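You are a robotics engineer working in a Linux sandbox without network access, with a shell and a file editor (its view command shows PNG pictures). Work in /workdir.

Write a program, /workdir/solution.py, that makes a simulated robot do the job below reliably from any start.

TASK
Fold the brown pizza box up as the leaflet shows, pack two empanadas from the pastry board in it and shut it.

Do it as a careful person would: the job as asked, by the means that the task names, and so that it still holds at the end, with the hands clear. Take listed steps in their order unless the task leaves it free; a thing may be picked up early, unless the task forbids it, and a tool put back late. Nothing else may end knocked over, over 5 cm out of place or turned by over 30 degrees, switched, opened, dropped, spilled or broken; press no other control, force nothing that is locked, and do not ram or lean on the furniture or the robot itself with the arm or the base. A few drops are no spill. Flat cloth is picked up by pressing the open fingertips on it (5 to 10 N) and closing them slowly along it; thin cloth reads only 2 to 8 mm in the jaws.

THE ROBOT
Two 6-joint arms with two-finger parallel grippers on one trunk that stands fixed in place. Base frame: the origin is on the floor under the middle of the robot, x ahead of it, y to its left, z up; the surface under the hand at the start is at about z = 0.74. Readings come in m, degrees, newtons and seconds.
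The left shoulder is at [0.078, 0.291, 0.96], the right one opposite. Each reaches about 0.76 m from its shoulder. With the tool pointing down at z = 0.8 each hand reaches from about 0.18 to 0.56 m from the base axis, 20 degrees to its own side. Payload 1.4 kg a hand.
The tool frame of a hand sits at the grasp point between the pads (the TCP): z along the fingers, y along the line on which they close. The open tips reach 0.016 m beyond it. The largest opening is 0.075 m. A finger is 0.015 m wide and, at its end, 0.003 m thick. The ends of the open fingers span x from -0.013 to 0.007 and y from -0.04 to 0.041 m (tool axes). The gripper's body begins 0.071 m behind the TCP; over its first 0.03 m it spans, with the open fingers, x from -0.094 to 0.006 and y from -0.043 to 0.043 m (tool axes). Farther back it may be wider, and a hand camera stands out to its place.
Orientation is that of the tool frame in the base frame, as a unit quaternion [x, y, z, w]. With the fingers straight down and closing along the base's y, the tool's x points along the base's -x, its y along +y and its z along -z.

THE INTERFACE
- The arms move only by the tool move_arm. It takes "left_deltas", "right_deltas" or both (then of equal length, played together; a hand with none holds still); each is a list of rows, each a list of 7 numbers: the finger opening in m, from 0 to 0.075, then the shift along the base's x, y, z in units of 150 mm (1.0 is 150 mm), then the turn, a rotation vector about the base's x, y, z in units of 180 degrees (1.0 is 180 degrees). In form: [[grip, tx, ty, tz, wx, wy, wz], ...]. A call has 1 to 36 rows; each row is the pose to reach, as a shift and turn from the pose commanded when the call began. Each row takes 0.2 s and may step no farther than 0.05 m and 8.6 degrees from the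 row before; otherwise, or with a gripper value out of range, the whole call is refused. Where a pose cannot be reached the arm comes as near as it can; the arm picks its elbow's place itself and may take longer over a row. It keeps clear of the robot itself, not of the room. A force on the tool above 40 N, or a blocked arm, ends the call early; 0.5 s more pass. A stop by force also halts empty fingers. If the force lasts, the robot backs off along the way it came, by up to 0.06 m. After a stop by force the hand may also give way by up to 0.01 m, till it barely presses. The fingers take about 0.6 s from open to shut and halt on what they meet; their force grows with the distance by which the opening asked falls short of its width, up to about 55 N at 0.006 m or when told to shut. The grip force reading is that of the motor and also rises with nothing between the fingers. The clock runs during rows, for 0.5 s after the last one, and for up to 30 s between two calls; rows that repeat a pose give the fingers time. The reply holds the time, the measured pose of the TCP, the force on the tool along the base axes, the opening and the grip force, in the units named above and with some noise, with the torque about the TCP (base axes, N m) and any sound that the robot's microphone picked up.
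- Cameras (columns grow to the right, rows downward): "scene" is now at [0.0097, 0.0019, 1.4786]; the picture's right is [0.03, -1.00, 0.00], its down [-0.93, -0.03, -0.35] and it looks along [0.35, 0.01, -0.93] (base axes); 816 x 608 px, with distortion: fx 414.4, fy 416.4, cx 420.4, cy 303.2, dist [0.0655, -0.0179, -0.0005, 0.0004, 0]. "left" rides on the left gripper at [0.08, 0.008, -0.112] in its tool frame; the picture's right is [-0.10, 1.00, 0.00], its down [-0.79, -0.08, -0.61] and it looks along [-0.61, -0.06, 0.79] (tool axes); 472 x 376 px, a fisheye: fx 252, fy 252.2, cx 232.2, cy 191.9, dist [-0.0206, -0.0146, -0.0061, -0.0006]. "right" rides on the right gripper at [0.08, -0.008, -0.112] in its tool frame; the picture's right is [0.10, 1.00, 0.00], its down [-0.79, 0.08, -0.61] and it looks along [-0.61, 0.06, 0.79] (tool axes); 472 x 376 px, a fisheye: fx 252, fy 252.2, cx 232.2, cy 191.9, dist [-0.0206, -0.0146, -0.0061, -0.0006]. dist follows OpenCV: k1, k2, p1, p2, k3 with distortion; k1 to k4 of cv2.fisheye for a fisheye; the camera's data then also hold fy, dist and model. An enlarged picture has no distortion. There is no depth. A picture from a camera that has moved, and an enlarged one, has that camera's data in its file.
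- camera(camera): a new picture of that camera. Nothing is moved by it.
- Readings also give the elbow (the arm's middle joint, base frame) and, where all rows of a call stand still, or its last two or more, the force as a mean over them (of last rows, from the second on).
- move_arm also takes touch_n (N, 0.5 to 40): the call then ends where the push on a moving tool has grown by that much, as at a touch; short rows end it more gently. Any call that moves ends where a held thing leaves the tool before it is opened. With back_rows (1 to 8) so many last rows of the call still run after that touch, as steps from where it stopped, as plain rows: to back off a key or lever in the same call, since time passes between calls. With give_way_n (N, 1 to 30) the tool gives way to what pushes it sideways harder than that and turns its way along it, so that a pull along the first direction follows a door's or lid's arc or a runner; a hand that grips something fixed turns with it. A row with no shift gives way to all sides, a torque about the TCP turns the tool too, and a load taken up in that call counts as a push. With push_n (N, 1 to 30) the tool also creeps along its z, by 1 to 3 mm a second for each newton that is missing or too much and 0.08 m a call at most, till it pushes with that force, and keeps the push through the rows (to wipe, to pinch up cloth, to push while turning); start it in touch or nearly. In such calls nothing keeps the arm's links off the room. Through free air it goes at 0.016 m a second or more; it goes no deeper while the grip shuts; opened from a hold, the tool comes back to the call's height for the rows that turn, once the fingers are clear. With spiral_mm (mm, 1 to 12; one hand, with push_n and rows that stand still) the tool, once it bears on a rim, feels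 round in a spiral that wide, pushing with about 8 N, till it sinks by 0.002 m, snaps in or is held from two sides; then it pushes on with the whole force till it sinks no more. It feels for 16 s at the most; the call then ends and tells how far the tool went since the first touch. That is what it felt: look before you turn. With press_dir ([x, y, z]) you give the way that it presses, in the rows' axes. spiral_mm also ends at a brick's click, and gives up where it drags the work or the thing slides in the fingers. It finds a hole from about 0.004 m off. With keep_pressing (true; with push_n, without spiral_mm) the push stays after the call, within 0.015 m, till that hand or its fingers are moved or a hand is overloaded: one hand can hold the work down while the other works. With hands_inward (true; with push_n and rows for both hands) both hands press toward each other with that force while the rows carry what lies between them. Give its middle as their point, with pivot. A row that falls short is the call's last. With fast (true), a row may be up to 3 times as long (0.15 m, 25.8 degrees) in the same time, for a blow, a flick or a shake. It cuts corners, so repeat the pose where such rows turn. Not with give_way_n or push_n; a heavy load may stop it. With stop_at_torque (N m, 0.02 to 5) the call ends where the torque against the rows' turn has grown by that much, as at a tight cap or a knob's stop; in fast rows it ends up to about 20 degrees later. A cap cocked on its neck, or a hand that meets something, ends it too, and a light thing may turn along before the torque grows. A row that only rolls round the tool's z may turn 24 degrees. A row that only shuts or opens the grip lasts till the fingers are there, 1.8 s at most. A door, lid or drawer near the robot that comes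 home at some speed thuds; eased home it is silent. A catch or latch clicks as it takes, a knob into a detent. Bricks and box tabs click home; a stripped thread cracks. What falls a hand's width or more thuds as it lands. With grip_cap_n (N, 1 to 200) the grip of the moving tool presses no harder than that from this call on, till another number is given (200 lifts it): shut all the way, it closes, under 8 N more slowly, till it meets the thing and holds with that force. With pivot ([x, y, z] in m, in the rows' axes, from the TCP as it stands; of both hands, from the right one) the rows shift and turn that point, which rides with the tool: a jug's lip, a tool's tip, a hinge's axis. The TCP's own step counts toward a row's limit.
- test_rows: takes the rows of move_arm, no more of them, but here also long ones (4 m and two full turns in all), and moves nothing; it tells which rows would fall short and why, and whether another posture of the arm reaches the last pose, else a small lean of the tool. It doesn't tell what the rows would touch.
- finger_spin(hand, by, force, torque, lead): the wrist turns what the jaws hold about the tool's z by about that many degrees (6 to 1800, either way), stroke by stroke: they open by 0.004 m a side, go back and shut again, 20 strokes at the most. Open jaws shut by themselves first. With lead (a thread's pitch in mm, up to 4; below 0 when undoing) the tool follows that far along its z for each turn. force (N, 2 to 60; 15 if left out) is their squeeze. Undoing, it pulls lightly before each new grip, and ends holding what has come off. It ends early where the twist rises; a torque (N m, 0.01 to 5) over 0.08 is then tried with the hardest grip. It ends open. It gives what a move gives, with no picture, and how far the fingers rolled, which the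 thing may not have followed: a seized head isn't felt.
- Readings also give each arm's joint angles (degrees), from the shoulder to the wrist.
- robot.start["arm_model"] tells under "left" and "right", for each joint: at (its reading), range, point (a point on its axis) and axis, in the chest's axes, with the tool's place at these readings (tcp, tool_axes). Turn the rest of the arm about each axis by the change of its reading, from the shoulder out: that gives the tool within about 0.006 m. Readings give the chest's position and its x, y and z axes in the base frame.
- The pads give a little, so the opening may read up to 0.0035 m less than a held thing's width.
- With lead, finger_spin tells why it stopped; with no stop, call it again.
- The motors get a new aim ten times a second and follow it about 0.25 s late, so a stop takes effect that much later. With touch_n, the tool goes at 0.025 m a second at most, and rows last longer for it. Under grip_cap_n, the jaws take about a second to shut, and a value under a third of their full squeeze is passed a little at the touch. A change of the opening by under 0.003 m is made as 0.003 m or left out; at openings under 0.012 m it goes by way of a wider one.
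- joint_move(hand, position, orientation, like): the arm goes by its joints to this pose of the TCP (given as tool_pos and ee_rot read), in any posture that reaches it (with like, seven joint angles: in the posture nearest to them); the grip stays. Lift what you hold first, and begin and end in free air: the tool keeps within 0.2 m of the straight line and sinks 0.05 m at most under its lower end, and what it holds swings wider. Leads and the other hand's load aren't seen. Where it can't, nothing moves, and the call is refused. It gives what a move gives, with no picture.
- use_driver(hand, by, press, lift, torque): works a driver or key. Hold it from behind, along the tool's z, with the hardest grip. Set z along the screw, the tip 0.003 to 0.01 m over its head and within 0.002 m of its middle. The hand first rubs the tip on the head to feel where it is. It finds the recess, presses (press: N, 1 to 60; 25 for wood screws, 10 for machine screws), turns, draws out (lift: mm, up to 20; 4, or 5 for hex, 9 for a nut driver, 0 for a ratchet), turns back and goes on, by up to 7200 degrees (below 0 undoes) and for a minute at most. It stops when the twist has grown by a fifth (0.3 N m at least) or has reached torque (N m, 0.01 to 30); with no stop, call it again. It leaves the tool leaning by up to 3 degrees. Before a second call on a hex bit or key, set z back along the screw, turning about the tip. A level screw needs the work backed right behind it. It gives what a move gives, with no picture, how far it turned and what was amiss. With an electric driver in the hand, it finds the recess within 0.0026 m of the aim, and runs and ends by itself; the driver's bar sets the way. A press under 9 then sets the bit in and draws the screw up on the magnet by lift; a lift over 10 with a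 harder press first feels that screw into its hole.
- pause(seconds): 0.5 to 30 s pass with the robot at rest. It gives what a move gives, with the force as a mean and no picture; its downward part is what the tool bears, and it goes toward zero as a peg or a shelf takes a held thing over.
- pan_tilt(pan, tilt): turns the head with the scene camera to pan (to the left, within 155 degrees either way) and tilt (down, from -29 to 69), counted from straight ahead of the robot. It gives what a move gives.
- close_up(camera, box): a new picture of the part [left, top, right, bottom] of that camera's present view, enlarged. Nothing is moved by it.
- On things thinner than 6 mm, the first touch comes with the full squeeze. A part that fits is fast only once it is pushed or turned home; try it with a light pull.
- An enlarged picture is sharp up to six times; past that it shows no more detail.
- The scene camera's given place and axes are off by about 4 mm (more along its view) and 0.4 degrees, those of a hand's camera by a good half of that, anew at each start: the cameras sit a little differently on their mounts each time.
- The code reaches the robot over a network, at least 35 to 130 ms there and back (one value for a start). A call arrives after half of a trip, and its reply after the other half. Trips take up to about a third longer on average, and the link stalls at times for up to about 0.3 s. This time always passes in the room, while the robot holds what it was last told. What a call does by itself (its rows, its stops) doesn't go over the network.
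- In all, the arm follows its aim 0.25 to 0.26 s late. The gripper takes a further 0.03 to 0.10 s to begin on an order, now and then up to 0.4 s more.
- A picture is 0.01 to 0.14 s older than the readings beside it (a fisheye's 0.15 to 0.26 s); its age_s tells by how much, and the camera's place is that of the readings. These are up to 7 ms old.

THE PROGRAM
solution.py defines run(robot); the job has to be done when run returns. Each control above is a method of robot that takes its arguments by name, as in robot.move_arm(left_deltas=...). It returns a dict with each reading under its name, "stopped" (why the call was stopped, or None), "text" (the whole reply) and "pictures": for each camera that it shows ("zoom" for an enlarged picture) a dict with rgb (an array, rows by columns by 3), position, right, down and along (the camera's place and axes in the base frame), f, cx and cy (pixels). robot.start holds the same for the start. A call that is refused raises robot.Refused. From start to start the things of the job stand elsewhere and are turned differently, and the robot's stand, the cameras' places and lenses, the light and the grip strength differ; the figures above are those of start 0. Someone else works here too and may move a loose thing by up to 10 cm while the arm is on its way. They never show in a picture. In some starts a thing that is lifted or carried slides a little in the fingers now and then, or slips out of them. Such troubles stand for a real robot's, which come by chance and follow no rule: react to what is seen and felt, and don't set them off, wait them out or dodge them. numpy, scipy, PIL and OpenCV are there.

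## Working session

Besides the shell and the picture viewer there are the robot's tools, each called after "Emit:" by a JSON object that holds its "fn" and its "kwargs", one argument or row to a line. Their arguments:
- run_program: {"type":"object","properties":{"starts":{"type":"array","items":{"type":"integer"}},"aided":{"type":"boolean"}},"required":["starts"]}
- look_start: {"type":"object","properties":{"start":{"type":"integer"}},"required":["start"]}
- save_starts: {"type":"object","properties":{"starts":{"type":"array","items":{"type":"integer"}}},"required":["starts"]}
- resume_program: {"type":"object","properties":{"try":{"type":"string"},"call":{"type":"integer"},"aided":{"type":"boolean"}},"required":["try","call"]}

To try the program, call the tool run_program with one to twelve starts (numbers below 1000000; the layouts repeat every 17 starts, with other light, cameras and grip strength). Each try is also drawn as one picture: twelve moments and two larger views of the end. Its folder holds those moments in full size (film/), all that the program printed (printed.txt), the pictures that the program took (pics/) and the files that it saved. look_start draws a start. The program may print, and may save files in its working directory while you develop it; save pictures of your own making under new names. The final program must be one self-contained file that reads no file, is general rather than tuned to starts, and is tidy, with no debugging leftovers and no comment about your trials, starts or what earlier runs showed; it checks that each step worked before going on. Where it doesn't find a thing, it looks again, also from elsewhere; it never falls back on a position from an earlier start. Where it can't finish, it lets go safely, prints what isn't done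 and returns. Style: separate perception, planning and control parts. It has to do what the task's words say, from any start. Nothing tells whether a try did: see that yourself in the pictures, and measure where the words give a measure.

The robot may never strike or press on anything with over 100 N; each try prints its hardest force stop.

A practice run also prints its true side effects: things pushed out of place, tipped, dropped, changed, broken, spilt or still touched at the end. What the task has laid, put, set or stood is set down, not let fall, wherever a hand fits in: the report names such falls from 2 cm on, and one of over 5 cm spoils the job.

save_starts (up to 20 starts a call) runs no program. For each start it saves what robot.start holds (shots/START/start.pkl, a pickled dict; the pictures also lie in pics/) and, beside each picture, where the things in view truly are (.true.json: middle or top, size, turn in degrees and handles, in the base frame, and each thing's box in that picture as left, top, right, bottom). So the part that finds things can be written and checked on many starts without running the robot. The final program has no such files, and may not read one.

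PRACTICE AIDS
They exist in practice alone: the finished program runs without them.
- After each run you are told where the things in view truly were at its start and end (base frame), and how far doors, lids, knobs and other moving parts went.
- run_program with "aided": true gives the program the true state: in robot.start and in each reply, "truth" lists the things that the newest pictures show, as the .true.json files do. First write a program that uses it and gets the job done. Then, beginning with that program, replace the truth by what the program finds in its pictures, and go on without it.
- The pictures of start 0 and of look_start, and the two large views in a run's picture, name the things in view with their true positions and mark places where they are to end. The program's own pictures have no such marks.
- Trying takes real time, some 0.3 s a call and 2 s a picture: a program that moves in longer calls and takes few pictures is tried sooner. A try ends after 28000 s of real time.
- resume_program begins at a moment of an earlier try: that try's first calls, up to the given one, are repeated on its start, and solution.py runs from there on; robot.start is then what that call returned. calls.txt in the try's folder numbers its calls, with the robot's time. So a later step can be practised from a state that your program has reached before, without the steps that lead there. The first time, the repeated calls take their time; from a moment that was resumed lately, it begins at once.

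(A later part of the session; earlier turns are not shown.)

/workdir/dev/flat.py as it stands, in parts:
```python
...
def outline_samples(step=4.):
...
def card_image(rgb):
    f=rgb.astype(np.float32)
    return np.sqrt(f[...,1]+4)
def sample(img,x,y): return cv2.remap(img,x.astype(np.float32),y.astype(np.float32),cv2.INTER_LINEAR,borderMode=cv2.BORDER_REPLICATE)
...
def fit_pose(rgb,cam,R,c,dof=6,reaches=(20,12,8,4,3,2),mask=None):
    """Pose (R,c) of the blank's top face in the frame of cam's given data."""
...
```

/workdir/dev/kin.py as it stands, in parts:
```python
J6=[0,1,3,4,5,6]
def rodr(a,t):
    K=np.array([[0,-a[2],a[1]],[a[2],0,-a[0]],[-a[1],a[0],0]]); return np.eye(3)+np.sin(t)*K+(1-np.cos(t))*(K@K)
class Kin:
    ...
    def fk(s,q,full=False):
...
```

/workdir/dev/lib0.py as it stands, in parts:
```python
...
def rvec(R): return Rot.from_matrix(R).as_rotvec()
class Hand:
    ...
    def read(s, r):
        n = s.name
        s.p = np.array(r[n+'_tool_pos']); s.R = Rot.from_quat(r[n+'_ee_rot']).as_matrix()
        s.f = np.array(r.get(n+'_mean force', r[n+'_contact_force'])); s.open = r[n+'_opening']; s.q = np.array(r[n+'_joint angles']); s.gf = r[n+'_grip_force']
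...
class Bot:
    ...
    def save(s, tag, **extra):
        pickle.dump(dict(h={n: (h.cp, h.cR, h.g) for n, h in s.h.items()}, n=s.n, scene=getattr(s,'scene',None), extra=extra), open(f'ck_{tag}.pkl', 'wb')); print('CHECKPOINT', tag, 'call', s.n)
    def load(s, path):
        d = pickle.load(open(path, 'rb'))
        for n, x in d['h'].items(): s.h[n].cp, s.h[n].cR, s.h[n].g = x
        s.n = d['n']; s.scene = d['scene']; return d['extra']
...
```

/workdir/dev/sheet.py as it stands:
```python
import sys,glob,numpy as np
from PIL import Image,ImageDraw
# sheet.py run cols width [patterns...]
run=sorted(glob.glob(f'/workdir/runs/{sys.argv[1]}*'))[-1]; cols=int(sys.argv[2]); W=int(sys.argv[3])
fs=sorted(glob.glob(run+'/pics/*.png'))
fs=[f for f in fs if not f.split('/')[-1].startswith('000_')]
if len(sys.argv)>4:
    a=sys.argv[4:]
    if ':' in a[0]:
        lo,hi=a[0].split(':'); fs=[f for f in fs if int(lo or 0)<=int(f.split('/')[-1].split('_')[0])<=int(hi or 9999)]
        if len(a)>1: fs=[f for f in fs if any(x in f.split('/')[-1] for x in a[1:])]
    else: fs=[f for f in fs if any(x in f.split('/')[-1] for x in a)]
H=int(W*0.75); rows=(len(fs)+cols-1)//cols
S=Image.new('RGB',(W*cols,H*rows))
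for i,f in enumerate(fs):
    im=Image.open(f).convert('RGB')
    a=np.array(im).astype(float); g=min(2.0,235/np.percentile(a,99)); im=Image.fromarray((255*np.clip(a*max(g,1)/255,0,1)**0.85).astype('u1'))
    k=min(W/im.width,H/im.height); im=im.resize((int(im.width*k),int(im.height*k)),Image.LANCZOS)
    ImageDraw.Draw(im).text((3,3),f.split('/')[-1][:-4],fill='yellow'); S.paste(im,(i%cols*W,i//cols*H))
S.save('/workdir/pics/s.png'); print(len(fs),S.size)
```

```bash
cd /workdir; cat > dev/an4.py <<'E'
exec(open('dev/lib0.py').read()); exec(open('dev/kin.py').read())
from scipy.optimize import least_squares
D=pickle.load(open('dev/calib.pkl','rb'))
for run,d in D.items():
  for name in ('left','right'):
    K=Kin(d['start'],name); L=[l for l in d['log'] if l['name']==name]
    prev=None
    for l in L:
        l['qq']=np.radians(l['q'][J6]); l['s']=np.zeros(6) if prev is None else np.clip((l['qq']-prev)/np.radians(1.5),-1,1); prev=l['qq']
        p,R,J,P=K.fk(l['qq'],True); com=p+R@[-0.04,0,-0.11]; A=J[3:].T
        l['g']=np.array([np.cross(com-P[i],[0,0,-1.])@A[i] for i in range(6)])
    L=[l for l in L[1:] if l['n']>100]
    def res(x,mode):
        out=[]
        for l in L:
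            q=l['qq']; p0,R0=K.fk(q)
            dq=x[:6].copy()
            if mode&1: dq+=x[15:21]*l['s']
            if mode&2: dq+=x[21:27]*np.tanh(l['g']/0.005)
            if mode&4: dq+=x[27:33]*l['g']*10
            p,R=K.fk(q+dq); p=p-p0+l['p']; R=R@R0.T@l['R']
            p=p+R@x[6:9]; R=R@Rot.from_rotvec(x[9:12]).as_matrix()
            Z=rodr([0,0,1],x[14]); c=np.array([0.39,0.16,0]); p=Z@(p-c)+c+np.r_[x[12:14],0]; R=Z@R
            out.append(np.r_[(l['tp']-p)*1000,np.degrees(rvec(l['tR']@R.T))*3])
        return np.array(out)
    for mode in (1,2,7):
        pri=np.r_[[0.04]*6,[0.002]*3,[0.005]*3,0.0005,0.0005,0.005,[0.01]*18]
        x=least_squares(lambda x:np.r_[res(x,mode).ravel(),0.7*x/pri],np.zeros(33),x_scale=pri).x
        r=res(x,mode); print(run[4:],name,mode,'dir',np.round(np.degrees(x[15:21]),1),'gs',np.round(np.degrees(x[21:27]),1),'g',np.round(np.degrees(x[27:33]),1),'rms',np.round(r.std(0)/[1,1,1,3,3,3],2))
E
python3 dev/an4.py
python3 - <<'E'
import pickle,numpy as np,cv2
from PIL import Image
D=pickle.load(open('/workdir/dev/calib.pkl','rb'))
ims=[]
for run,d in D.items():
    for k in (0,1,22):
        im=d['log'][k]['pic']['rgb'][140:300,130:340]; ims.append(cv2.resize(im,None,fx=3,fy=3,interpolation=cv2.INTER_CUBIC))
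Image.fromarray(np.vstack([np.hstack(ims[:3]),np.hstack(ims[3:])])).save('/workdir/pics/s.png')
E
```

```text
start16 left 1 dir [-0.2 -0.1 -0.  -0.2 -0.1 -0.6] gs [0. 0. 0. 0. 0. 0.] g [0. 0. 0. 0. 0. 0.] rms [0.84 0.46 0.39 0.15 0.18 0.2 ]
start16 left 2 dir [ 0. -0. -0. -0.  0.  0.] gs [-0.  -0.   0.   0.3  0.1  1. ] g [0. 0. 0. 0. 0. 0.] rms [0.9  0.76 0.42 0.18 0.22 0.65]
start16 left 7 dir [-0.2 -0.  -0.  -0.2 -0.2 -0.6] gs [ 0.  -0.  -0.   0.2  0.  -0.3] g [-0.   0.1  0.1  0.3  0.  -0. ] rms [0.55 0.51 0.35 0.13 0.15 0.19]
start16 right 1 dir [-0.3  0.   0.1 -0.1 -0.2 -0.5] gs [0. 0. 0. 0. 0. 0.] g [0. 0. 0. 0. 0. 0.] rms [1.17 1.28 1.33 0.24 0.23 0.22]
start16 right 2 dir [-0. -0. -0.  0.  0.  0.] gs [-0.   0.1 -0.1  0.3 -0.   1. ] g [0. 0. 0. 0. 0. 0.] rms [1.8  1.41 1.36 0.22 0.37 0.5 ]
start16 right 7 dir [-0.3  0.1  0.2 -0.1 -0.1 -0.4] gs [ 0.   0.1 -0.1  0.3  0.  -0.2] g [-0.  -0.2 -0.2  0.1 -0.3 -0. ] rms [0.91 1.14 1.22 0.23 0.25 0.21]
start3 left 1 dir [-0.2 -0.1 -0.1 -0.3 -0.2 -0.7] gs [0. 0. 0. 0. 0. 0.] g [0. 0. 0. 0. 0. 0.] rms [0.71 0.55 0.44 0.16 0.18 0.21]
start3 left 2 dir [-0.  0.  0.  0.  0.  0.] gs [ 0.  -0.   0.   0.2  0.1  1.3] g [0. 0. 0. 0. 0. 0.] rms [1.   0.75 0.5  0.23 0.24 0.76]
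start3 left 7 dir [-0.2 -0.1 -0.1 -0.3 -0.2 -0.7] gs [-0.   0.   0.   0.2 -0.  -0.3] g [ 0.  -0.1 -0.1  0.   0.2 -0. ] rms [0.52 0.58 0.41 0.15 0.17 0.19]
start3 right 1 dir [-0.2 -0.1 -0.2 -0.4 -0.5 -1.1] gs [0. 0. 0. 0. 0. 0.] g [0. 0. 0. 0. 0. 0.] rms [1.27 0.9  1.34 0.36 0.38 0.32]
start3 right 2 dir [-0. -0. -0.  0. -0. -0.] gs [-0.  -0.1  0.2  0.1  0.5  2.4] g [0. 0. 0. 0. 0. 0.] rms [1.21 1.21 1.4  0.35 0.61 1.04]
start3 right 7 dir [-0.2 -0.1 -0.1 -0.3 -0.3 -1.1] gs [ 0.  -0.2  0.1  0.   0.4 -0. ] g [-0.   0.4  0.1 -0.2  0.2 -0. ] rms [1.1  0.75 1.25 0.35 0.4  0.31]
```

View /workdir/pics/s.png

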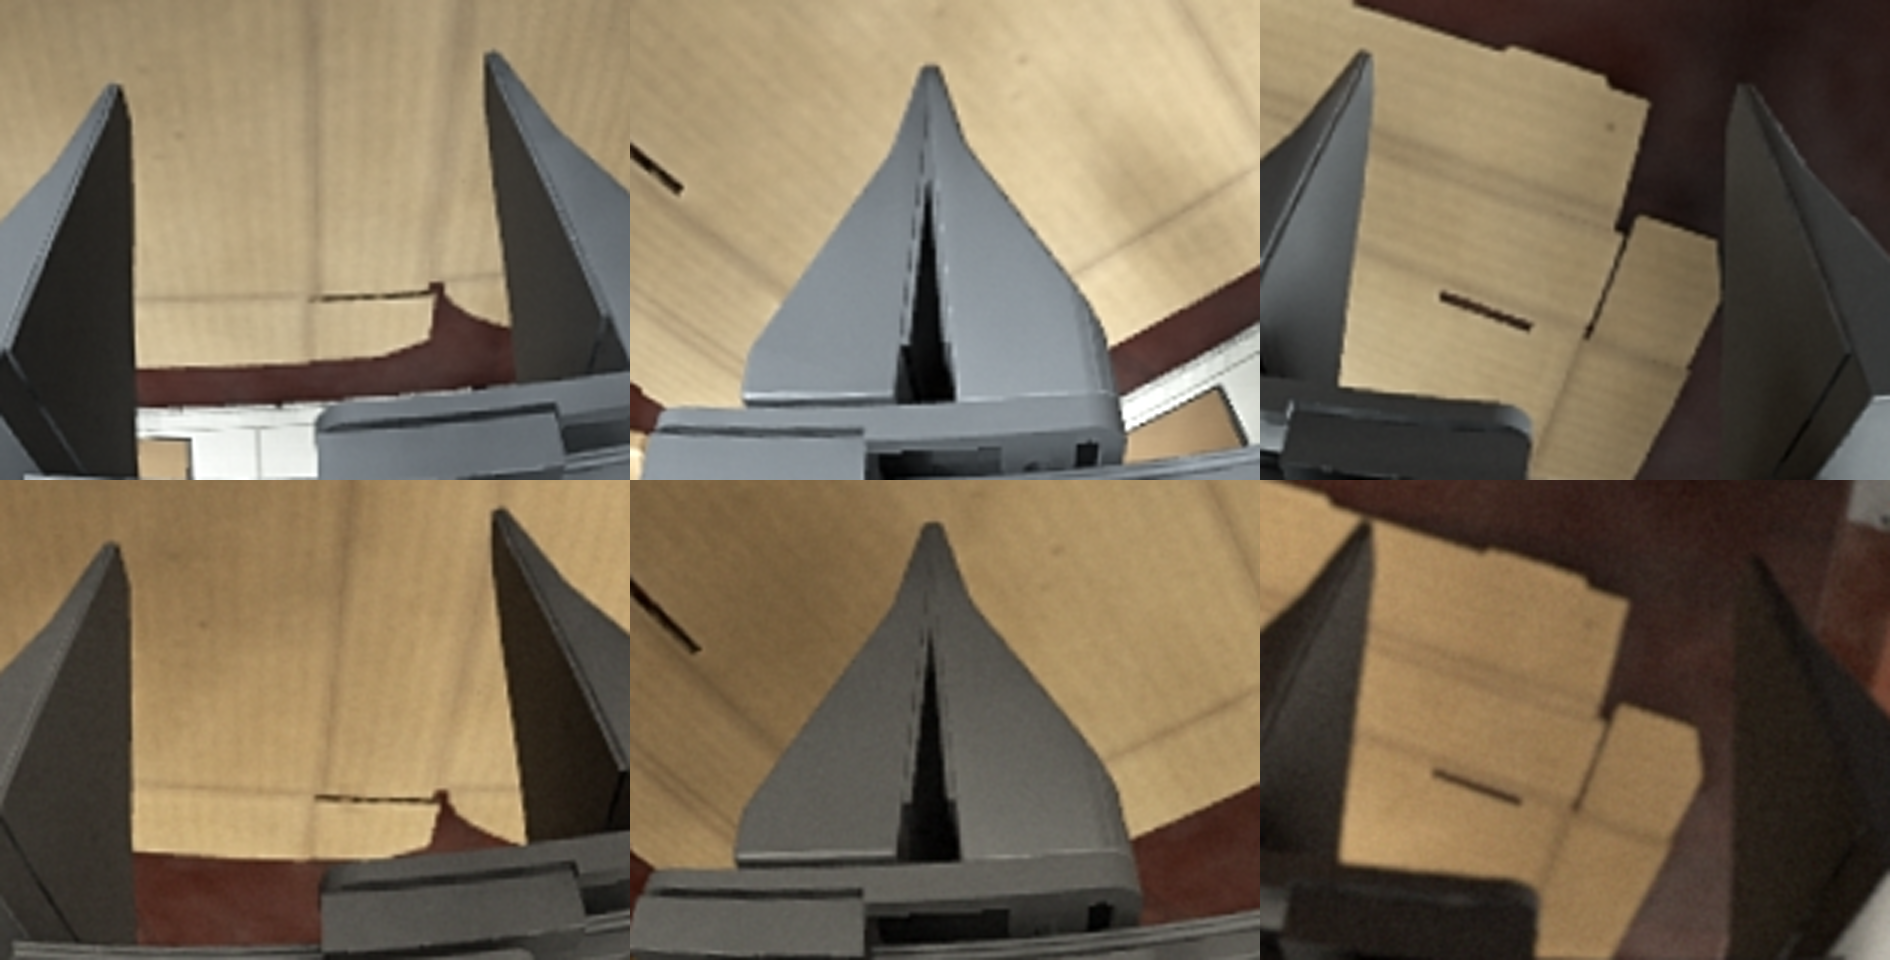

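```bash
cd /workdir
cat > dev/lib1.py <<'E'
import numpy as np, pickle, cv2, time
from scipy.spatial.transform import Rotation as Rot
from scipy.optimize import least_squares
np.set_printoptions(precision=1, suppress=True, linewidth=170)
_LOG = []
def log(*a):
    with open('log.txt', 'a') as f: print(*a, file=f)
DOWN = np.diag([-1., 1., -1.]); MM = 1e-3; TABLE = 0.740; CARD = 0.003
J6 = [0, 1, 3, 4, 5, 6]
def rodr(a, t):
    K = np.array([[0, -a[2], a[1]], [a[2], 0, -a[0]], [-a[1], a[0], 0]]); return np.eye(3)+np.sin(t)*K+(1-np.cos(t))*(K@K)
def rot(axis, deg):
    a = np.asarray({'x': (1, 0, 0), 'y': (0, 1, 0), 'z': (0, 0, 1)}[axis] if isinstance(axis, str) else axis, float)
    return rodr(a/np.linalg.norm(a), np.radians(deg))
def rvec(R): return Rot.from_matrix(R).as_rotvec()
def rexp(v):
    n = np.linalg.norm(v); return np.eye(3) if n < 1e-12 else rodr(v/n, n)
def project(c, P):
    d = np.asarray(P)-np.asarray(c['position']); x = d@np.asarray(c['right']); y = d@np.asarray(c['down']); z = d@np.asarray(c['along'])
    m = c.get('model')
    if m == 'fisheye':
        r = np.hypot(x, y)+1e-12; t = np.minimum(np.arctan2(r, z), 1.35); k = c['dist']; td = t*(1+k[0]*t**2+k[1]*t**4+k[2]*t**6+k[3]*t**8); a, b = x/r*td, y/r*td
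    else:
        a, b = x/z, y/z
        if m == 'radial':
            k = c['dist']; r2 = a*a+b*b; f = 1+k[0]*r2+k[1]*r2**2+k[4]*r2**3
            a, b = a*f+2*k[2]*a*b+k[3]*(r2+2*a*a), b*f+k[2]*(r2+2*b*b)+2*k[3]*a*b
    return c['cx']+c['f']*a, c['cy']+c.get('fy', c['f'])*b
class Kin:
    def __init__(s, start, name):
        m = start['arm_model'][name]; o = np.array(start['chest position']); A = np.array(start['chest axes']).T
        s.at = np.radians(np.array(m['at'])[J6]); s.lim = np.radians(np.array(m['range'])[J6])
        s.pt = np.array(m['point'])[J6]@A.T+o; ax = np.array(m['axis'])[J6]@A.T; s.ax = ax/np.linalg.norm(ax, axis=1)[:, None]
        s.p0 = A@np.array(m['tcp'])+o; s.R0 = Rot.from_matrix(A@np.array(m['tool_axes']).T).as_matrix()
    def fk(s, q, full=False):
        R = np.eye(3); t = np.zeros(3); P = []; A = []
        for i in range(6):
            P.append(R@s.pt[i]+t); A.append(R@s.ax[i])
            Q = rodr(s.ax[i], q[i]-s.at[i]); t = t+R@(s.pt[i]-Q@s.pt[i]); R = R@Q
        p = R@s.p0+t; R = R@s.R0
        if not full: return p, R
        P = np.array(P); A = np.array(A)
        return p, R, np.vstack([np.cross(A, p-P).T, A.T]), P
    def ik(s, p, R, q=None, lim=None):
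        q = (s.at if q is None else q).copy(); lim = s.lim if lim is None else lim
        for it in range(80):
            p1, R1, J, _ = s.fk(q, True); e = np.r_[p-p1, 0.2*rvec(R@R1.T)]; J[3:] *= 0.2
            if np.linalg.norm(e) < 3e-5: return q, True
            d = np.linalg.solve(J.T@J+2e-5*np.eye(6), J.T@e); d *= min(1, 0.3/np.abs(d).max())
            q1 = np.clip(q+d, lim[:, 0], lim[:, 1])
            if np.abs(q1-q).max() < 1e-5: break
            q = q1
        return q, False
LAG = np.radians([.42, .9, 1.0, .9, .95, .95]); SAG = np.radians([0, .1, .15, .1, 0, 0]); PLAY = np.radians([.2, .05, .05, .25, .25, .7])
class Unreachable(Exception): pass
class Arm:
    def __init__(s, name, r):
        s.name = name; s.kin = Kin(r, name); s.off = np.zeros(6); s.mount = np.zeros(3); s.side = np.zeros(6); s.read(r)
        s.cp, s.cR, s.g = s.p.copy(), s.R.copy(), min(0.075, s.open); s.qd = s.q.copy(); s.obs = []; s.trim = np.zeros(6)
    def read(s, r):
        n = s.name
        s.p = np.array(r[n+'_tool_pos']); s.R = Rot.from_quat(r[n+'_ee_rot']).as_matrix()
        s.f = np.array(r.get(n+'_mean force', r[n+'_contact_force'])); s.open = r[n+'_opening']; s.gf = r[n+'_grip_force']
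        s.q = s.kin.ik(s.p, s.R, np.radians(np.array(r[n+'_joint angles'])[J6]), s.kin.lim+[-.2, .2])[0]
    def link(s): return s.q+s.off-PLAY*s.side
    def pose(s): return s.kin.fk(s.link())
    def goal(s): return s.kin.fk(s.qd)
    def solve(s, p, R, q):
        q, ok = s.kin.ik(p, R, q, s.kin.lim+s.off[:, None]+np.radians([2.5, -2.5]))
        if not ok: raise Unreachable(f'{s.name} {p*1000} {np.degrees(q)}')
        return q
    def path(s, wps, v, w):
        out = []; (p, R), g, q = s.goal(), s.g, s.qd
        for wp in wps:
            wp = list(wp)+[None]*(4-len(wp))
            p1 = p if wp[0] is None else np.asarray(wp[0], float); R1 = R if wp[1] is None else wp[1]; g1 = g if wp[2] is None else wp[2]
            rv = rvec(R1@R.T)
            n = wp[3] or max(1, int(np.ceil(max(np.linalg.norm(p1-p)/(v*0.2), np.degrees(np.linalg.norm(rv))/(w*0.2))-1e-6)))
            for k in range(1, n+1):
                q = s.solve(p+(p1-p)*k/n, rexp(rv*k/n)@R, q); out.append((q, g+(g1-g)*k/n))
            p, R, g = p1, R1, g1
        return out
    def rows(s, path):
        rows = []
        for q, g in path:
            s.side = np.clip(s.side+(q-s.qd)/np.radians(0.05), -1, 1); s.qd = q; s.g = g
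            p, R = s.kin.fk(q-s.off+(LAG+PLAY)*s.side-SAG+s.trim)
            rows.append([float(np.clip(g, 0, 0.075))]+((p-s.cp)/0.15).tolist()+(rvec(R@s.cR.T)/np.pi).tolist())
        s.cp, s.cR = p, R
        return rows
class Bot:
    def __init__(s, robot):
        s.r = robot; s.h = {n: Arm(n, robot.start) for n in ('left', 'right')}; s.n = 0; s.last = robot.start
        s.scene = {k: v for k, v in robot.start['pictures']['scene'].items() if k != 'rgb'}
    def __getstate__(s): return {k: v for k, v in s.__dict__.items() if k not in ('r', 'last')}
    def call(s, name, **k):
        r = getattr(s.r, name)(**k); s.n += 1; s.last = r
        if 'left_tool_pos' in r:
            for h in s.h.values(): h.read(r)
        for t in r.get('truth', []):
            if t['name'] == 'brown pizza box': s.tbox = t
        return r
    def move(s, left=None, right=None, v=0.15, w=25, **opt):
        ps = {n: s.h[n].path(x, v, w) for n, x in (('left', left), ('right', right)) if x is not None}
        return s.play(ps, **opt)
    def play(s, ps, **opt):
        N = max(len(x) for x in ps.values())
        for x in ps.values(): x += [x[-1]]*(N-len(x))
        for a in range(0, N, 36):
            r = s.call('move_arm', **{n+'_deltas': s.h[n].rows(x[a:a+36]) for n, x in ps.items()}, **opt)
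            if r['stopped'] or 'short' in r['text']:
                log('STOP', r['stopped'], [l for l in r['text'].split('\n') if 'short' in l])
                for n in ps:
                    h = s.h[n]; h.cp, h.cR = h.p.copy(), h.R.copy(); h.qd = h.link()
                return r
        for l in r['text'].split('\n'):
            if l.split(':')[0].split('_')[0].split(' ')[0] not in ('clock', 'left', 'right', 'chest', 'head'): log('TEXT', l)
        return r
    def zoom(s, P, half=70):
        u, v = project(s.scene, np.asarray(P, float)); hx, hy = half, half*608/816
        u = np.clip(u, hx, 816-hx); v = np.clip(v, hy, 608-hy)
        return s.call('close_up', camera='scene', box=[int(u-hx), int(v-hy), int(u+hx), int(v+hy)])['pictures']['zoom']
    def look(s, cam):
        pic = s.call('camera', camera=cam)['pictures'][cam]
        if cam == 'scene': s.scene = {k: v for k, v in pic.items() if k != 'rgb'}
        return pic
    def angles(s):
        t = {x['name'].replace('brown pizza box', 'B').strip(): x for x in s.last.get('truth', [])}
        return ' '.join(f"{''.join(w[0] for w in k[2:].split()).upper() if ' ' in k[2:] else k[2:]}={x['now']:.0f}" for k, x in sorted(t.items()) if 'now' in x and k[0] == 'B' and abs(x['now']) > 0.6) + (f" | box {t['B']['centre']} {t['B']['yaw']} tilt {t['B']['tilt']}" if 'B' in t else '')
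    # box frame helpers (mm, z above the table)
    def W(s, u, v, z): return s.c+s.B@np.array([u, v, z])*MM
    def loc(s, P): return s.B.T@(P-s.c)/MM
    def aim(s, cam, lu=0, lv=0):
        t = np.hypot(lu, lv); return s.B@(rot((-lv, lu, 0), t) if t else np.eye(3))@rot('z', cam-180)@DOWN
    def at(s, uvz, R, g=0., finger=0, n=None):
        return (s.W(*uvz)-R@tip(g, finger), R, g, n)
    def rep(s, tag, name, finger=0):
        h = s.h[name]; p, R = h.pose(); pg, Rg = h.goal()
        log(f"{s.n} {tag} {name[0]} tip{s.loc(p+R@tip(h.open if finger else 0, finger))} goal{s.loc(pg+Rg@tip(h.g, finger))} f{s.B.T@h.f} o{h.open*1000:.1f} {s.angles()}")
    def save(s, tag):
        pickle.dump(s, open(f'ck_{tag}.pkl', 'wb')) if False else pickle.dump(dict(bot={k: v for k, v in s.__getstate__().items() if k != 'h'}, h={n: {k: (v if k != 'kin' else v.__dict__) for k, v in h.__dict__.items()} for n, h in s.h.items()}), open(f'ck_{tag}.pkl', 'wb')); log('CHECKPOINT', tag, 'call', s.n)
    @staticmethod
    def load(robot, path):
        d = pickle.load(open(path, 'rb')); s = Bot.__new__(Bot); s.__dict__.update(d['bot']); s.r = robot; s.last = robot.start; s.h = {}
        for n, x in d['h'].items():
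            h = s.h[n] = Arm.__new__(Arm); h.__dict__.update(x); h.kin = Kin.__new__(Kin); h.kin.__dict__.update(x['kin'])
        return s
def tip(g=0., finger=0): return np.array([0.0035, finger*g/2, 0.016])
E
cat > dev/cal1.py <<'E'
def coarse(rgb,cam,R,c):
    img=cv2.GaussianBlur(card_image(rgb),(0,0),1.5); P0,N0,E=outline_samples(8); best=(-1e9,)
    o=np.asarray(cam['position']); P=P0@R.T+c; N=N0@R.T
    ui=np.stack(project(cam,P-0.004*N),1); uo=np.stack(project(cam,P+0.004*N),1); m=np.array([cam['cx'],cam['cy']])
    for a in np.arange(-8,8.1,2):
        M=rot('z',a)[:2,:2]
        for dx in range(-32,33,3):
            dy=np.arange(-32,33,3)[:,None]; A=(ui-m)@M.T+m; B=(uo-m)@M.T+m
            s=np.clip(sample(img,A[:,0]+dx+0*dy,A[:,1]+dy)-sample(img,B[:,0]+dx+0*dy,B[:,1]+dy),-1,2).sum(1)
            if s.max()>best[0]: best=(s.max(),a,dx,dy[s.argmax(),0])
    _,a,dx,dy=best
    Q=rexp(np.array(cam['along'])*np.radians(a)+np.array(cam['down'])*dx/cam['f']-np.array(cam['right'])*dy/cam['f'])
    return Q@R,o+Q@(c-o)
def observe(b,name):
    h=b.h[name]; cam=b.look(name); c0=b.W(0,0,3); R0=b.B
    R,c=coarse(cam['rgb'],cam,R0,c0); R,c,i=fit_pose(cam['rgb'],cam,R,c,6,(8,6,4,3,2))
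    Q=R0@R.T; h.obs.append(dict(q=h.q.copy(),side=h.side.copy(),p=c0+Q@(h.p-c),R=Q@h.R,n=i['n']))
def calibrate(h):
    pri=np.r_[[0.04]*6,[0.002]*3,[0.004]*3]
    def res(x):
        out=[]
        for o in h.obs:
            p,R=h.kin.fk(o['q']+x[:6]-PLAY*o['side']); p=p+R@x[6:9]; R=R@rexp(x[9:12])
            out.append(np.r_[(o['p']-p)*1000,np.degrees(rvec(o['R']@R.T))*3])
        return np.array(out)
    x=least_squares(lambda x:np.r_[res(x).ravel(),0.7*x/pri],np.zeros(12),x_scale=pri).x
    h.qd=h.qd+x[:6]-h.off; h.off=x[:6]; h.mount=x[6:9]
    log(h.name,'off',np.degrees(h.off),'mount',h.mount*1000,'rms',res(x).std(0),[o['n'] for o in h.obs])
PARK={'left':[0.3,0.45,0.95],'right':[0.3,-0.3,0.95]}
def begin(robot):
    b=Bot(robot); T={t['name']:t for t in robot.start['truth']}; t=T['brown pizza box']
    b.c=np.r_[t['centre'][:2],TABLE]; b.B=rot('z',t['yaw'])
    b.move(left=[(PARK['left'],DOWN)],right=[(PARK['right'],DOWN)])
    for name,poses in (('left',[((-20,40,90),90,0,20),((20,20,70),170,-10,0),((-40,0,70),240,0,0),((0,60,80),130,-20,10)]),('right',[((-20,-50,90),140,0,-25),((-10,-30,70),200,-15,-25),((-40,-60,70),290,-10,-20),((-20,-80,80),230,-20,-20)])):
        for uvz,cam,lu,lv in poses:
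            b.move(**{name:[b.at(uvz,b.aim(cam,lu,lv),0.075)]}); b.rep('cal',name); observe(b,name)
        calibrate(b.h[name]); b.move(**{name:[(b.h[name].goal()[0]+[0,0,0.04],),(PARK[name],DOWN)]})
    return b
E
cat > dev/mk.sh <<'E'
#!/bin/bash
cd /workdir; cat dev/lib1.py dev/flat.py dev/cal1.py "$@" > solution.py
E
cat > dev/e4.py <<'E'
def run(robot):
    b=begin(robot); b.save('cal')
    RH=b.aim(200,-5,-45)
    b.move(right=[b.at((0,-55,40),RH)]); b.rep('hover','right')
    b.move(right=[b.at((0,-55,3),RH)],v=0.05); b.rep('touch','right')
    b.move(right=[b.at((0,-55,-7),RH)],v=0.05); b.rep('press','right')
    RL=b.aim(90,0,15); g=0.06
    f=1 if (b.B.T@RL[:,1])[0]<0 else -1
    b.move(left=[b.at((-133,30,40),RL,g,f)]); b.rep('hover','left',f)
    RL=b.aim(90,-8,15)
    b.move(left=[b.at((-133,30,5),RL,g,f),b.at((-133,30,-1),RL,g,f,2)],v=0.05); b.look('left'); b.rep('down','left',f)
    b.save('down')
    b.move(left=[b.at((-120,30,-1),RL,g,f)],v=0.02); b.look('left'); b.rep('push','left',f)
    for a in (10,20,35,50):
        r=38; b.move(left=[b.at((-81.5-r*np.cos(np.radians(a)),30,r*np.sin(np.radians(a))),RL,g,f)],v=0.02); b.look('left'); b.rep(f'arc{a}','left',f)
    for u in (-95,-85):
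        b.move(left=[b.at((u,30,28),RL,g,f)],v=0.02); b.look('left'); b.rep(f'u{u}','left',f)
    b.zoom(b.W(-80,0,20),100)
    b.move(left=[b.at((-135,30,28),RL,0.075,f)],v=0.03); b.look('left'); b.rep(f'rel','left',f)
    b.call('pause',seconds=5); b.rep('5s','left',f)
E
dev/mk.sh dev/e4.py
```

```text
(no output)
```

Emit:
{"fn": "run_program", "kwargs": {
  "starts": [16],
  "aided": true
}}

```text
start 16: the program crashed; ended at 16 s after 8 calls; force stops 0; side effects: none; picture: runs/007_start16/film.png
truly, at the start (base frame, m): brown pizza box middle [0.387, 0.152, 0.741], turned -6.0 degrees; empanada middle [0.333, -0.188, 0.769], turned 117.0 degrees; brown pizza box inside top [0.387, 0.153, 0.743], turned -6.0 degrees; empanada middle [0.41, -0.136, 0.769], turned 129.0 degrees; pastry board middle [0.372, -0.162, 0.747], turned 124.0 degrees; brown pizza box left side middle [0.285, 0.163, 0.741], turned to 0.0 degrees (shut 90.0, open 0.0); brown pizza box left front ear middle [0.274, 0.063, 0.741], turned to -0.0 degrees (shut 90.0, open 0.0); brown pizza box front wall middle [0.377, 0.054, 0.741], turned to -0.0 degrees (shut 90.0, open 0.0); brown pizza box wall top middle [0.374, 0.029, 0.741], turned to -0.0 degrees (shut 90.0, open 0.0); brown pizza box inner wall middle [0.372, 0.005, 0.741], turned to 0.0 degrees (shut 90.0, open 0.0); brown pizza box left back ear middle [0.295, 0.26, 0.741], turned to 0.0 degrees (shut 90.0, open 0.0); brown pizza box back wall middle [0.398, 0.249, 0.741], turned to -0.0 degrees (shut 90.0, open 0.0); brown pizza box right side middle [0.49, 0.141, 0.741], turned to 0.0 degrees (shut 90.0, open 0.0); brown pizza box right front ear middle [0.479, 0.041, 0.741], turned to -0.0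 degrees (shut 90.0, open 0.0); brown pizza box right back ear middle [0.5, 0.238, 0.741], turned to 0.0 degrees (shut 90.0, open 0.0); brown pizza box left lid wing middle [0.315, 0.354, 0.741], turned to 0.0 degrees (shut 90.0, open 0.0)
truly, at the end (base frame, m): brown pizza box middle [0.387, 0.152, 0.741], turned -6.0 degrees; empanada middle [0.333, -0.188, 0.769], turned 117.0 degrees; brown pizza box inside top [0.387, 0.153, 0.743], turned -6.0 degrees; empanada middle [0.41, -0.136, 0.769], turned 129.0 degrees; brown pizza box left side middle [0.285, 0.163, 0.741], turned to 0.0 degrees (shut 90.0, open 0.0); brown pizza box back wall middle [0.398, 0.249, 0.741], turned to -0.0 degrees (shut 90.0, open 0.0); brown pizza box left back ear middle [0.295, 0.26, 0.741], turned to 0.0 degrees (shut 90.0, open 0.0); brown pizza box front wall middle [0.377, 0.054, 0.741], turned to -0.0 degrees (shut 90.0, open 0.0); brown pizza box left front ear middle [0.274, 0.063, 0.741], turned to -0.0 degrees (shut 90.0, open 0.0); brown pizza box wall top middle [0.374, 0.029, 0.741], turned to -0.0 degrees (shut 90.0, open 0.0); brown pizza box right side middle [0.49, 0.141, 0.741], turned to 0.0 degrees (shut 90.0, open 0.0); brown pizza box inner wall middle [0.372, 0.005, 0.741], turned to 0.0 degrees (shut 90.0, open 0.0); brown pizza box right back ear middle [0.5, 0.238, 0.741], turned to 0.0 degrees (shut 90.0, open 0.0); brown pizza box right front ear middle [0.479, 0.041, 0.741], turned to -0.0 degrees (shut 90.0, open 0.0); brown pizza box lid middle [0.408, 0.342, 0.741], turned to 0.0 degrees (shut 90.0, open 0.0); brown pizza box left lid wing middle [0.315, 0.354, 0.741], turned to 0.0 degrees (shut 90.0, open 0.0)
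truly, parts that move: brown pizza box left side turns from 90 (shut) to 0 (open) degrees: 0 at the start, 0 to 0 on the way, 0 at the end; brown pizza box left front ear turns from 90 (shut) to 0 (open) degrees: -0 at the start, -0 to -0 on the way, -0 at the end; brown pizza box front wall turns from 90 (shut) to 0 (open) degrees: -0 at the start, -0 to -0 on the way, -0 at the end; brown pizza box wall top turns from 90 (shut) to 0 (open) degrees: -0 at the start, -0 to -0 on the way, -0 at the end; brown pizza box inner wall turns from 90 (shut) to 0 (open) degrees: 0 at the start, 0 to 0 on the way, 0 at the end; brown pizza box left back ear turns from 90 (shut) to 0 (open) degrees: 0 at the start, 0 to 0 on the way, 0 at the end; brown pizza box back wall turns from 90 (shut) to 0 (open) degrees: -0 at the start, -0 to -0 on the way, -0 at the end; brown pizza box right side turns from 90 (shut) to 0 (open) degrees: 0 at the start, 0 to 0 on the way, 0 at the end
Traceback (most recent call last):
  File "solution.py", line 233, in run
    b=begin(robot); b.save('cal')
  File "solution.py", line 229, in begin
    b.move(**{name:[b.at(uvz,b.aim(cam,lu,lv),0.075)]}); b.rep('cal',name); observe(b,name)
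    ~~~~~~^^^^^^^^^^^^^^^^^^^^^^^^^^^^^^^^^^^^^^^^^^^^^
  File "solution.py", line 105, in move
    return s.play(ps, **opt)
           ~~~~~~^^^^^^^^^^^
  File "solution.py", line 110, in play
    r = s.call('move_arm', **{n+'_deltas': s.h[n].rows(x[a:a+36]) for n, x in ps.items()}, **opt)
  File "solution.py", line 97, in call
    r = getattr(s.r, name)(**k); s.n += 1; s.last = r
Refused: row 1 steps farther than a row can; nothing moved
```

```bash
cd /workdir; cat runs/007*/log.txt; python3 dev/sheet.py 007 4 470 26:
```

```text
2 cal l tip[-19.5  40.   91. ] goal[-20.  40.  90.] f[-6.6 -0.2  0. ] o75.2  | box [0.387, 0.152, 0.741] -6.0 tilt 0
4 cal l tip[21.5 21.  72.8] goal[20. 20. 70.] f[-7.7  3.9 -1.1] o75.2  | box [0.387, 0.152, 0.741] -6.0 tilt 0
6 cal l tip[-45.8   1.5  68. ] goal[-40.   0.  70.] f[ 5.8 -2.1 -0.9] o75.2  | box [0.387, 0.152, 0.741] -6.0 tilt 0Traceback (most recent call last):
    fh = fp.fileno()
         ^^^^^^^^^
AttributeError: '_idat' object has no attribute 'fileno'

During handling of the above exception, another exception occurred:

Traceback (most recent call last):
  File "/workdir/dev/sheet.py", line 20, in <module>
    S.save('/workdir/pics/s.png'); print(len(fs),S.size)
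    ~~~~~~^^^^^^^^^^^^^^^^^^^^^^^
ValueError: cannot write empty image
```

```bash
cd /workdir; python3 - <<'E'
s=open('dev/lib1.py').read()
old=s[s.index("    def rows(s, path):"):s.index("class Bot:")]
new='''    def commands(s, path):
        out = []
        for q, g in path:
            s.side = np.clip(s.side+(q-s.qd)/np.radians(0.05), -1, 1); s.qd = q; s.g = g
            out.append((*s.kin.fk(q-s.off+(LAG+PLAY)*s.side-SAG+s.trim), float(np.clip(g, 0, 0.075))))
        return out
    def rows(s, cmds):
        rows = [[g]+((p-s.cp)/0.15).tolist()+(rvec(R@s.cR.T)/np.pi).tolist() for p, R, g in cmds]
        s.cp, s.cR = cmds[-1][:2]
        return rows
'''
s=s.replace(old,new)
old=s[s.index("        for a in range(0, N, 36):"):s.index("            if r['stopped'] or")]
new='''        raw = {n: [(s.h[n].cp, s.h[n].cR, s.h[n].g)]+s.h[n].commands(x) for n, x in ps.items()}; cs = {n: [] for n in ps}
        for i in range(N):
            m = max(int(max(np.linalg.norm(x[i+1][0]-x[i][0])/0.048, np.degrees(np.linalg.norm(rvec(x[i+1][1]@x[i][1].T)))/8.3))+1 for x in raw.values())
            for n, x in raw.items():
                (p0, R0, g0), (p1, R1, g1) = x[i], x[i+1]
                cs[n] += [(p0+(p1-p0)*k/m, rexp(rvec(R1@R0.T)*k/m)@R0, g1) for k in range(1, m+1)]
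        for a in range(0, len(cs[n]), 36):
            r = s.call('move_arm', **{n+'_deltas': s.h[n].rows(x[a:a+36]) for n, x in cs.items()}, **opt)
'''
s=s.replace(old,new)
old=s[s.index("            for k in range(1, n+1):\n                q = s.solve"):s.index("            p, R, g = p1, R1, g1")]
new='''            ts = np.arange(1, n+1)/n
            if i == len(wps)-1 and not wp[3] and max(np.linalg.norm(p1-p)/0.008, np.linalg.norm(rv)/0.03) > n: ts = np.r_[ts[:-1], 1-np.array([.45, .12, 0])/n]
            for t in ts:
                q = s.solve(p+(p1-p)*t, rexp(rv*t)@R, q); out.append((q, g+(g1-g)*t))
'''
s=s.replace(old,new).replace("        for wp in wps:\n            wp = list","        for i, wp in enumerate(wps):\n            wp = list")
s=s.replace("f{s.B.T@h.f}","dq{np.degrees(h.link()-h.qd)} f{s.B.T@h.f}")
open('dev/lib1.py','w').write(s)
E
cat > dev/dry.py <<'E'
import sys,pickle,json,os,numpy as np
st=int(sys.argv[1]); os.makedirs('/tmp/dry',exist_ok=True); src=open('/workdir/solution.py').read(); os.chdir('/tmp/dry'); open('log.txt','w')
G={}; exec(compile(src,'solution.py','exec'),G); Rot=G['Rot']
start=pickle.load(open(f'/workdir/shots/{st}/start.pkl','rb')); start['truth']=json.load(open(f'/workdir/shots/{st}/pics/000_scene.true.json'))['things']
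class Fake:
    Refused=Exception
    def __init__(s): s.start=start; s.t=0; s.n=0
    def reply(s,b):
        r=dict(start); r['text']=''
        for n,h in b.h.items():
            q=h.qd-h.off+G['PLAY']*h.side; p,R=h.kin.fk(q); r[n+'_tool_pos']=p; r[n+'_ee_rot']=Rot.from_matrix(R).as_quat(); r[n+'_joint angles']=np.insert(np.degrees(q),2,0); r[n+'_opening']=h.g
        r['pictures']=dict(start['pictures'],zoom=start['pictures']['scene']); return r
    def __getattr__(s,name):
        def f(**k):
            b=sys._getframe(1).f_locals['s']; s.n+=1
            if name=='move_arm': s.t+=0.6+0.2*len(k.get('left_deltas') or k['right_deltas'])
            return s.reply(b)
        return f
G['observe']=lambda *a,**k:None; G['calibrate']=lambda *a,**k:None; G['DRY']=True
f=Fake(); G['run'](f); print('dry ok',f.n,'calls',round(f.t),'s')
E
python3 dev/dry.py 16 2>&1 | tail -3; dev/mk.sh dev/e4.py; python3 dev/dry.py 16 2>&1 | tail -5
```

```text
dry ok 35 calls 64 s
dry ok 35 calls 71 s
```

Emit:
{"fn": "run_program", "kwargs": {
  "starts": [16],
  "aided": true
}}

```text
start 16: the program ran to its end; ended at 81 s after 43 calls; force stops 0; side effects: empanada box is still touched; picture: runs/008_start16/film.png
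truly, at the start (base frame, m): brown pizza box middle [0.387, 0.152, 0.741], turned -6.0 degrees; empanada middle [0.333, -0.188, 0.769], turned 117.0 degrees; brown pizza box inside top [0.387, 0.153, 0.743], turned -6.0 degrees; empanada middle [0.41, -0.136, 0.769], turned 129.0 degrees; pastry board middle [0.372, -0.162, 0.747], turned 124.0 degrees; brown pizza box left side middle [0.285, 0.163, 0.741], turned to 0.0 degrees (shut 90.0, open 0.0); brown pizza box left front ear middle [0.274, 0.063, 0.741], turned to -0.0 degrees (shut 90.0, open 0.0); brown pizza box front wall middle [0.377, 0.054, 0.741], turned to -0.0 degrees (shut 90.0, open 0.0); brown pizza box wall top middle [0.374, 0.029, 0.741], turned to -0.0 degrees (shut 90.0, open 0.0); brown pizza box inner wall middle [0.372, 0.005, 0.741], turned to 0.0 degrees (shut 90.0, open 0.0); brown pizza box left back ear middle [0.295, 0.26, 0.741], turned to 0.0 degrees (shut 90.0, open 0.0); brown pizza box back wall middle [0.398, 0.249, 0.741], turned to -0.0 degrees (shut 90.0, open 0.0); brown pizza box right side middle [0.49, 0.141, 0.741], turned to 0.0 degrees (shut 90.0, open 0.0); brown pizza box right front ear middle [0.479, 0.041, 0.741], turned to -0.0 degrees (shut 90.0, open 0.0); brown pizza box right back ear middle [0.5, 0.238, 0.741], turned to 0.0 degrees (shut 90.0, open 0.0); brown pizza box left lid wing middle [0.315, 0.354, 0.741], turned to 0.0 degrees (shut 90.0, open 0.0)
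truly, at the end (base frame, m): brown pizza box middle [0.387, 0.152, 0.742], turned -6.0 degrees; empanada middle [0.333, -0.188, 0.769], turned 117.0 degrees; brown pizza box inside top [0.387, 0.153, 0.743], turned -6.0 degrees; empanada middle [0.41, -0.136, 0.769], turned 129.0 degrees; brown pizza box front wall middle [0.377, 0.054, 0.742], turned to 0.0 degrees (shut 90.0, open 0.0); brown pizza box left side middle [0.285, 0.163, 0.741], turned to -0.0 degrees (shut 90.0, open 0.0); brown pizza box wall top middle [0.374, 0.029, 0.742], turned to -0.0 degrees (shut 90.0, open 0.0); brown pizza box left back ear middle [0.295, 0.26, 0.741], turned to -0.0 degrees (shut 90.0, open 0.0); brown pizza box inner wall middle [0.372, 0.005, 0.742], turned to -0.0 degrees (shut 90.0, open 0.0); brown pizza box right front ear middle [0.479, 0.041, 0.742], turned to 0.0 degrees (shut 90.0, open 0.0); brown pizza box left front ear middle [0.274, 0.063, 0.742], turned to 0.0 degrees (shut 90.0, open 0.0); brown pizza box right side middle [0.49, 0.141, 0.741], turned to -0.0 degrees (shut 90.0, open 0.0); brown pizza box back wall middle [0.398, 0.249, 0.741], turned to -0.0 degrees (shut 90.0, open 0.0); brown pizza box left lid wing middle [0.315, 0.355, 0.741], turned to 0.0 degrees (shut 90.0, open 0.0); brown pizza box right back ear middle [0.5, 0.238, 0.741], turned to -0.0 degrees (shut 90.0, open 0.0); brown pizza box lid middle [0.408, 0.342, 0.741], turned to 0.0 degrees (shut 90.0, open 0.0)
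truly, parts that move: brown pizza box left side turns from 90 (shut) to 0 (open) degrees: 0 at the start, 0 to 0 on the way, -0 at the end; brown pizza box left front ear turns from 90 (shut) to 0 (open) degrees: -0 at the start, -0 to -0 on the way, 0 at the end; brown pizza box front wall turns from 90 (shut) to 0 (open) degrees: -0 at the start, -0 to -0 on the way, 0 at the end; brown pizza box wall top turns from 90 (shut) to 0 (open) degrees: -0 at the start, -0 to -0 on the way, -0 at the end; brown pizza box inner wall turns from 90 (shut) to 0 (open) degrees: 0 at the start, 0 to 0 on the way, -0 at the end; brown pizza box left back ear turns from 90 (shut) to 0 (open) degrees: 0 at the start, 0 to 0 on the way, -0 at the end; brown pizza box back wall turns from 90 (shut) to 0 (open) degrees: -0 at the start, -0 to -0 on the way, -0 at the end; brown pizza box right side turns from 90 (shut) to 0 (open) degrees: 0 at the start, 0 to 0 on the way, -0 at the end
```

```bash
cd /workdir; cat runs/008*/log.txt; python3 dev/sheet.py 008 4 470 26:
```

```text
2 cal l tip[-17.9  39.9  91.3] goal[-20.  40.  90.] dq[-0.1 -0.4  0.2 -0.6 -0.   0.2] f[-6.7  0.2  0.2] o75.2  | box [0.387, 0.152, 0.741] -6.0 tilt 0
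4 cal l tip[21.3 20.1 73.1] goal[20. 20. 70.] dq[-0.  -0.6  0.1 -0.  -0.  -0.2] f[-7.9  3.8 -1. ] o75.2  | box [0.387, 0.152, 0.741] -6.0 tilt 0
6 cal l tip[-45.1   0.6  67.8] goal[-40.   0.  70.] dq[ 0.   0.3  0.3  0.5 -0.1  0.1] f[ 5.9 -2.1 -1. ] o75.2  | box [0.387, 0.152, 0.741] -6.0 tilt 0
8 cal l tip[-0.7 59.6 78.1] goal[ 0. 60. 80.] dq[-0.   0.3 -0.  -0.1 -0.2  0.3] f[ 5.3 -2.2 -1. ] o75.2  | box [0.387, 0.152, 0.741] -6.0 tilt 0
left off [ 1.  -0.4  0.   0.1  2.4  0.1] mount [ 3.1  2.3 -2. ] rms [0.9 0.7 0.5 0.5 0.5 0.8] [158, 182, 175, 191]
11 cal r tip[-19.8 -47.9  95.7] goal[-20. -50.  90.] dq[ 0.  -0.6  0.  -0.2 -0.3  0. ] f[-3.3 -4.8  1.5] o75.2  | box [0.387, 0.152, 0.741] -6.0 tilt 0
13 cal r tip[ -9.  -30.   73.8] goal[-10. -30.  70.] dq[-0.  -0.6  0.3 -0.2  0.2 -0.1] f[1.  0.3 2.8] o75.2  | box [0.387, 0.152, 0.741] -6.0 tilt 0
15 cal r tip[-40.6 -62.5  61.8] goal[-40. -60.  70.] dq[ 0.1  1.   0.1 -0.2  0.3 -0.1] f[ 5.2  9.3 -2.1] o75.2  | box [0.387, 0.152, 0.741] -6.0 tilt 0
17 cal r tip[-21.2 -82.4  71.9] goal[-20. -80.  80.] dq[-0.   1.   0.  -0.   0.  -0.1] f[ 3.6  7.1 -1.8] o75.2  | box [0.387, 0.152, 0.741] -6.0 tilt 0
right off [-0.2  2.  -2.9  3.3  1.9 -4.4] mount [ 4.6  2.6 -0.1] rms [0.6 0.5 0.7 0.9 0.8 1.2] [192, 176, 192, 199]
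CHECKPOINT cal call 19
20 hover r tip[  0.8 -53.7  45.3] goal[ -0. -55.  40.] dq[-0.  -0.6 -0.1  0.2 -0.1  0.2] f[-4.2 -5.7  3. ] o0.0  | box [0.387, 0.152, 0.741] -6.0 tilt 0
21 touch r tip[  0.3 -53.4   8.8] goal[ -0. -55.   3.] dq[ 0.  -0.7 -0.   0.4 -0.2  0.5] f[-5.4 -5.2  3.7] o0.0  | box [0.387, 0.152, 0.741] -6.0 tilt 0
22 press r tip[  1.2 -51.9   1.2] goal[ -0. -55.  -7.] dq[ 0.  -0.9 -0.3  0.5 -0.3  0.5] f[-4.8 -5.   4. ] o0.0  | box [0.387, 0.152, 0.742] -6.0 tilt 0
23 hover l tip[-133.5   30.1   39.9] goal[-133.   30.   40.] dq[ 0.  -0.3  0.4 -0.3  0.   0.2] f[0.4 2.7 3.2] o60.0  | box [0.387, 0.152, 0.742] -6.0 tilt 0
25 down l tip[-139.9   32.7    1.9] goal[-133.   30.   -1.] dq[ 0.1 -0.9 -0.1  2.4  0.2  0.6] f[ 0.2  3.3 10.9] o60.0  | box [0.387, 0.152, 0.742] -6.0 tilt 0
CHECKPOINT down call 25
27 push l tip[-138.4   32.5    1.6] goal[-120.   30.   -1.] dq[ 0.1 -0.8 -0.   4.5 -0.8  1. ] f[-7.5 -0.8  8.2] o60.0  | box [0.387, 0.152, 0.742] -6.0 tilt 0
29 arc10 l tip[-123.    27.9    8.2] goal[-118.9   30.     6.6] dq[ 0.1 -0.2 -0.4  1.5 -0.9  0.2] f[-1.3 -1.9 -3.8] o60.0  | box [0.387, 0.152, 0.742] -6.0 tilt 0
31 arc20 l tip[-117.3   27.    13.7] goal[-117.2   30.    13. ] dq[-0.  -0.3  0.2 -0.3 -0.9 -0.1] f[-0.6 -2.2 -4.8] o60.0  | box [0.387, 0.152, 0.742] -6.0 tilt 0
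33 arc35 l tip[-111.8   26.8   22.1] goal[-112.6   30.    21.8] dq[ 0.1  0.  -0.1 -0.3 -0.7  0. ] f[-0.6 -1.6 -5.3] o60.0  | box [0.387, 0.152, 0.742] -6.0 tilt 0
35 arc50 l tip[-105.3   27.1   29.3] goal[-105.9   30.    29.1] dq[ 0.1  0.  -0.1 -0.3 -0.6  0. ] f[-1.5 -1.7 -4.3] o60.0  | box [0.387, 0.152, 0.742] -6.0 tilt 0
37 u-95 l tip[-94.3  27.5  28.9] goal[-95.  30.  28.] dq[ 0.1 -0.1 -0.2  0.  -0.6 -0.2] f[-5.2 -0.2  0.8] o60.0  | box [0.387, 0.152, 0.742] -6.0 tilt 0
39 u-85 l tip[-84.1  28.5  28.7] goal[-85.  30.  28.] dq[ 0.1 -0.  -0.2  0.1 -0.3 -0.3] f[-5.7 -1.2  0.9] o60.0  | box [0.387, 0.152, 0.742] -6.0 tilt 0
42 rel l tip[-135.    31.7   26.9] goal[-135.   30.   28.] dq[-0.1 -0.   0.5 -0.4  0.3 -0.1] f[ 4.8  0.2 -2.6] o72.8  | box [0.387, 0.152, 0.742] -6.0 tilt 0
43 5s l tip[-134.2   31.4   27.4] goal[-135.   30.   28.] dq[-0.  -0.1  0.4 -0.5  0.4  0.1] f[ 5.4  0.7 -2.1] o72.8  | box [0.387, 0.152, 0.742] -6.0 tilt 0
10 (1880, 1056)
```

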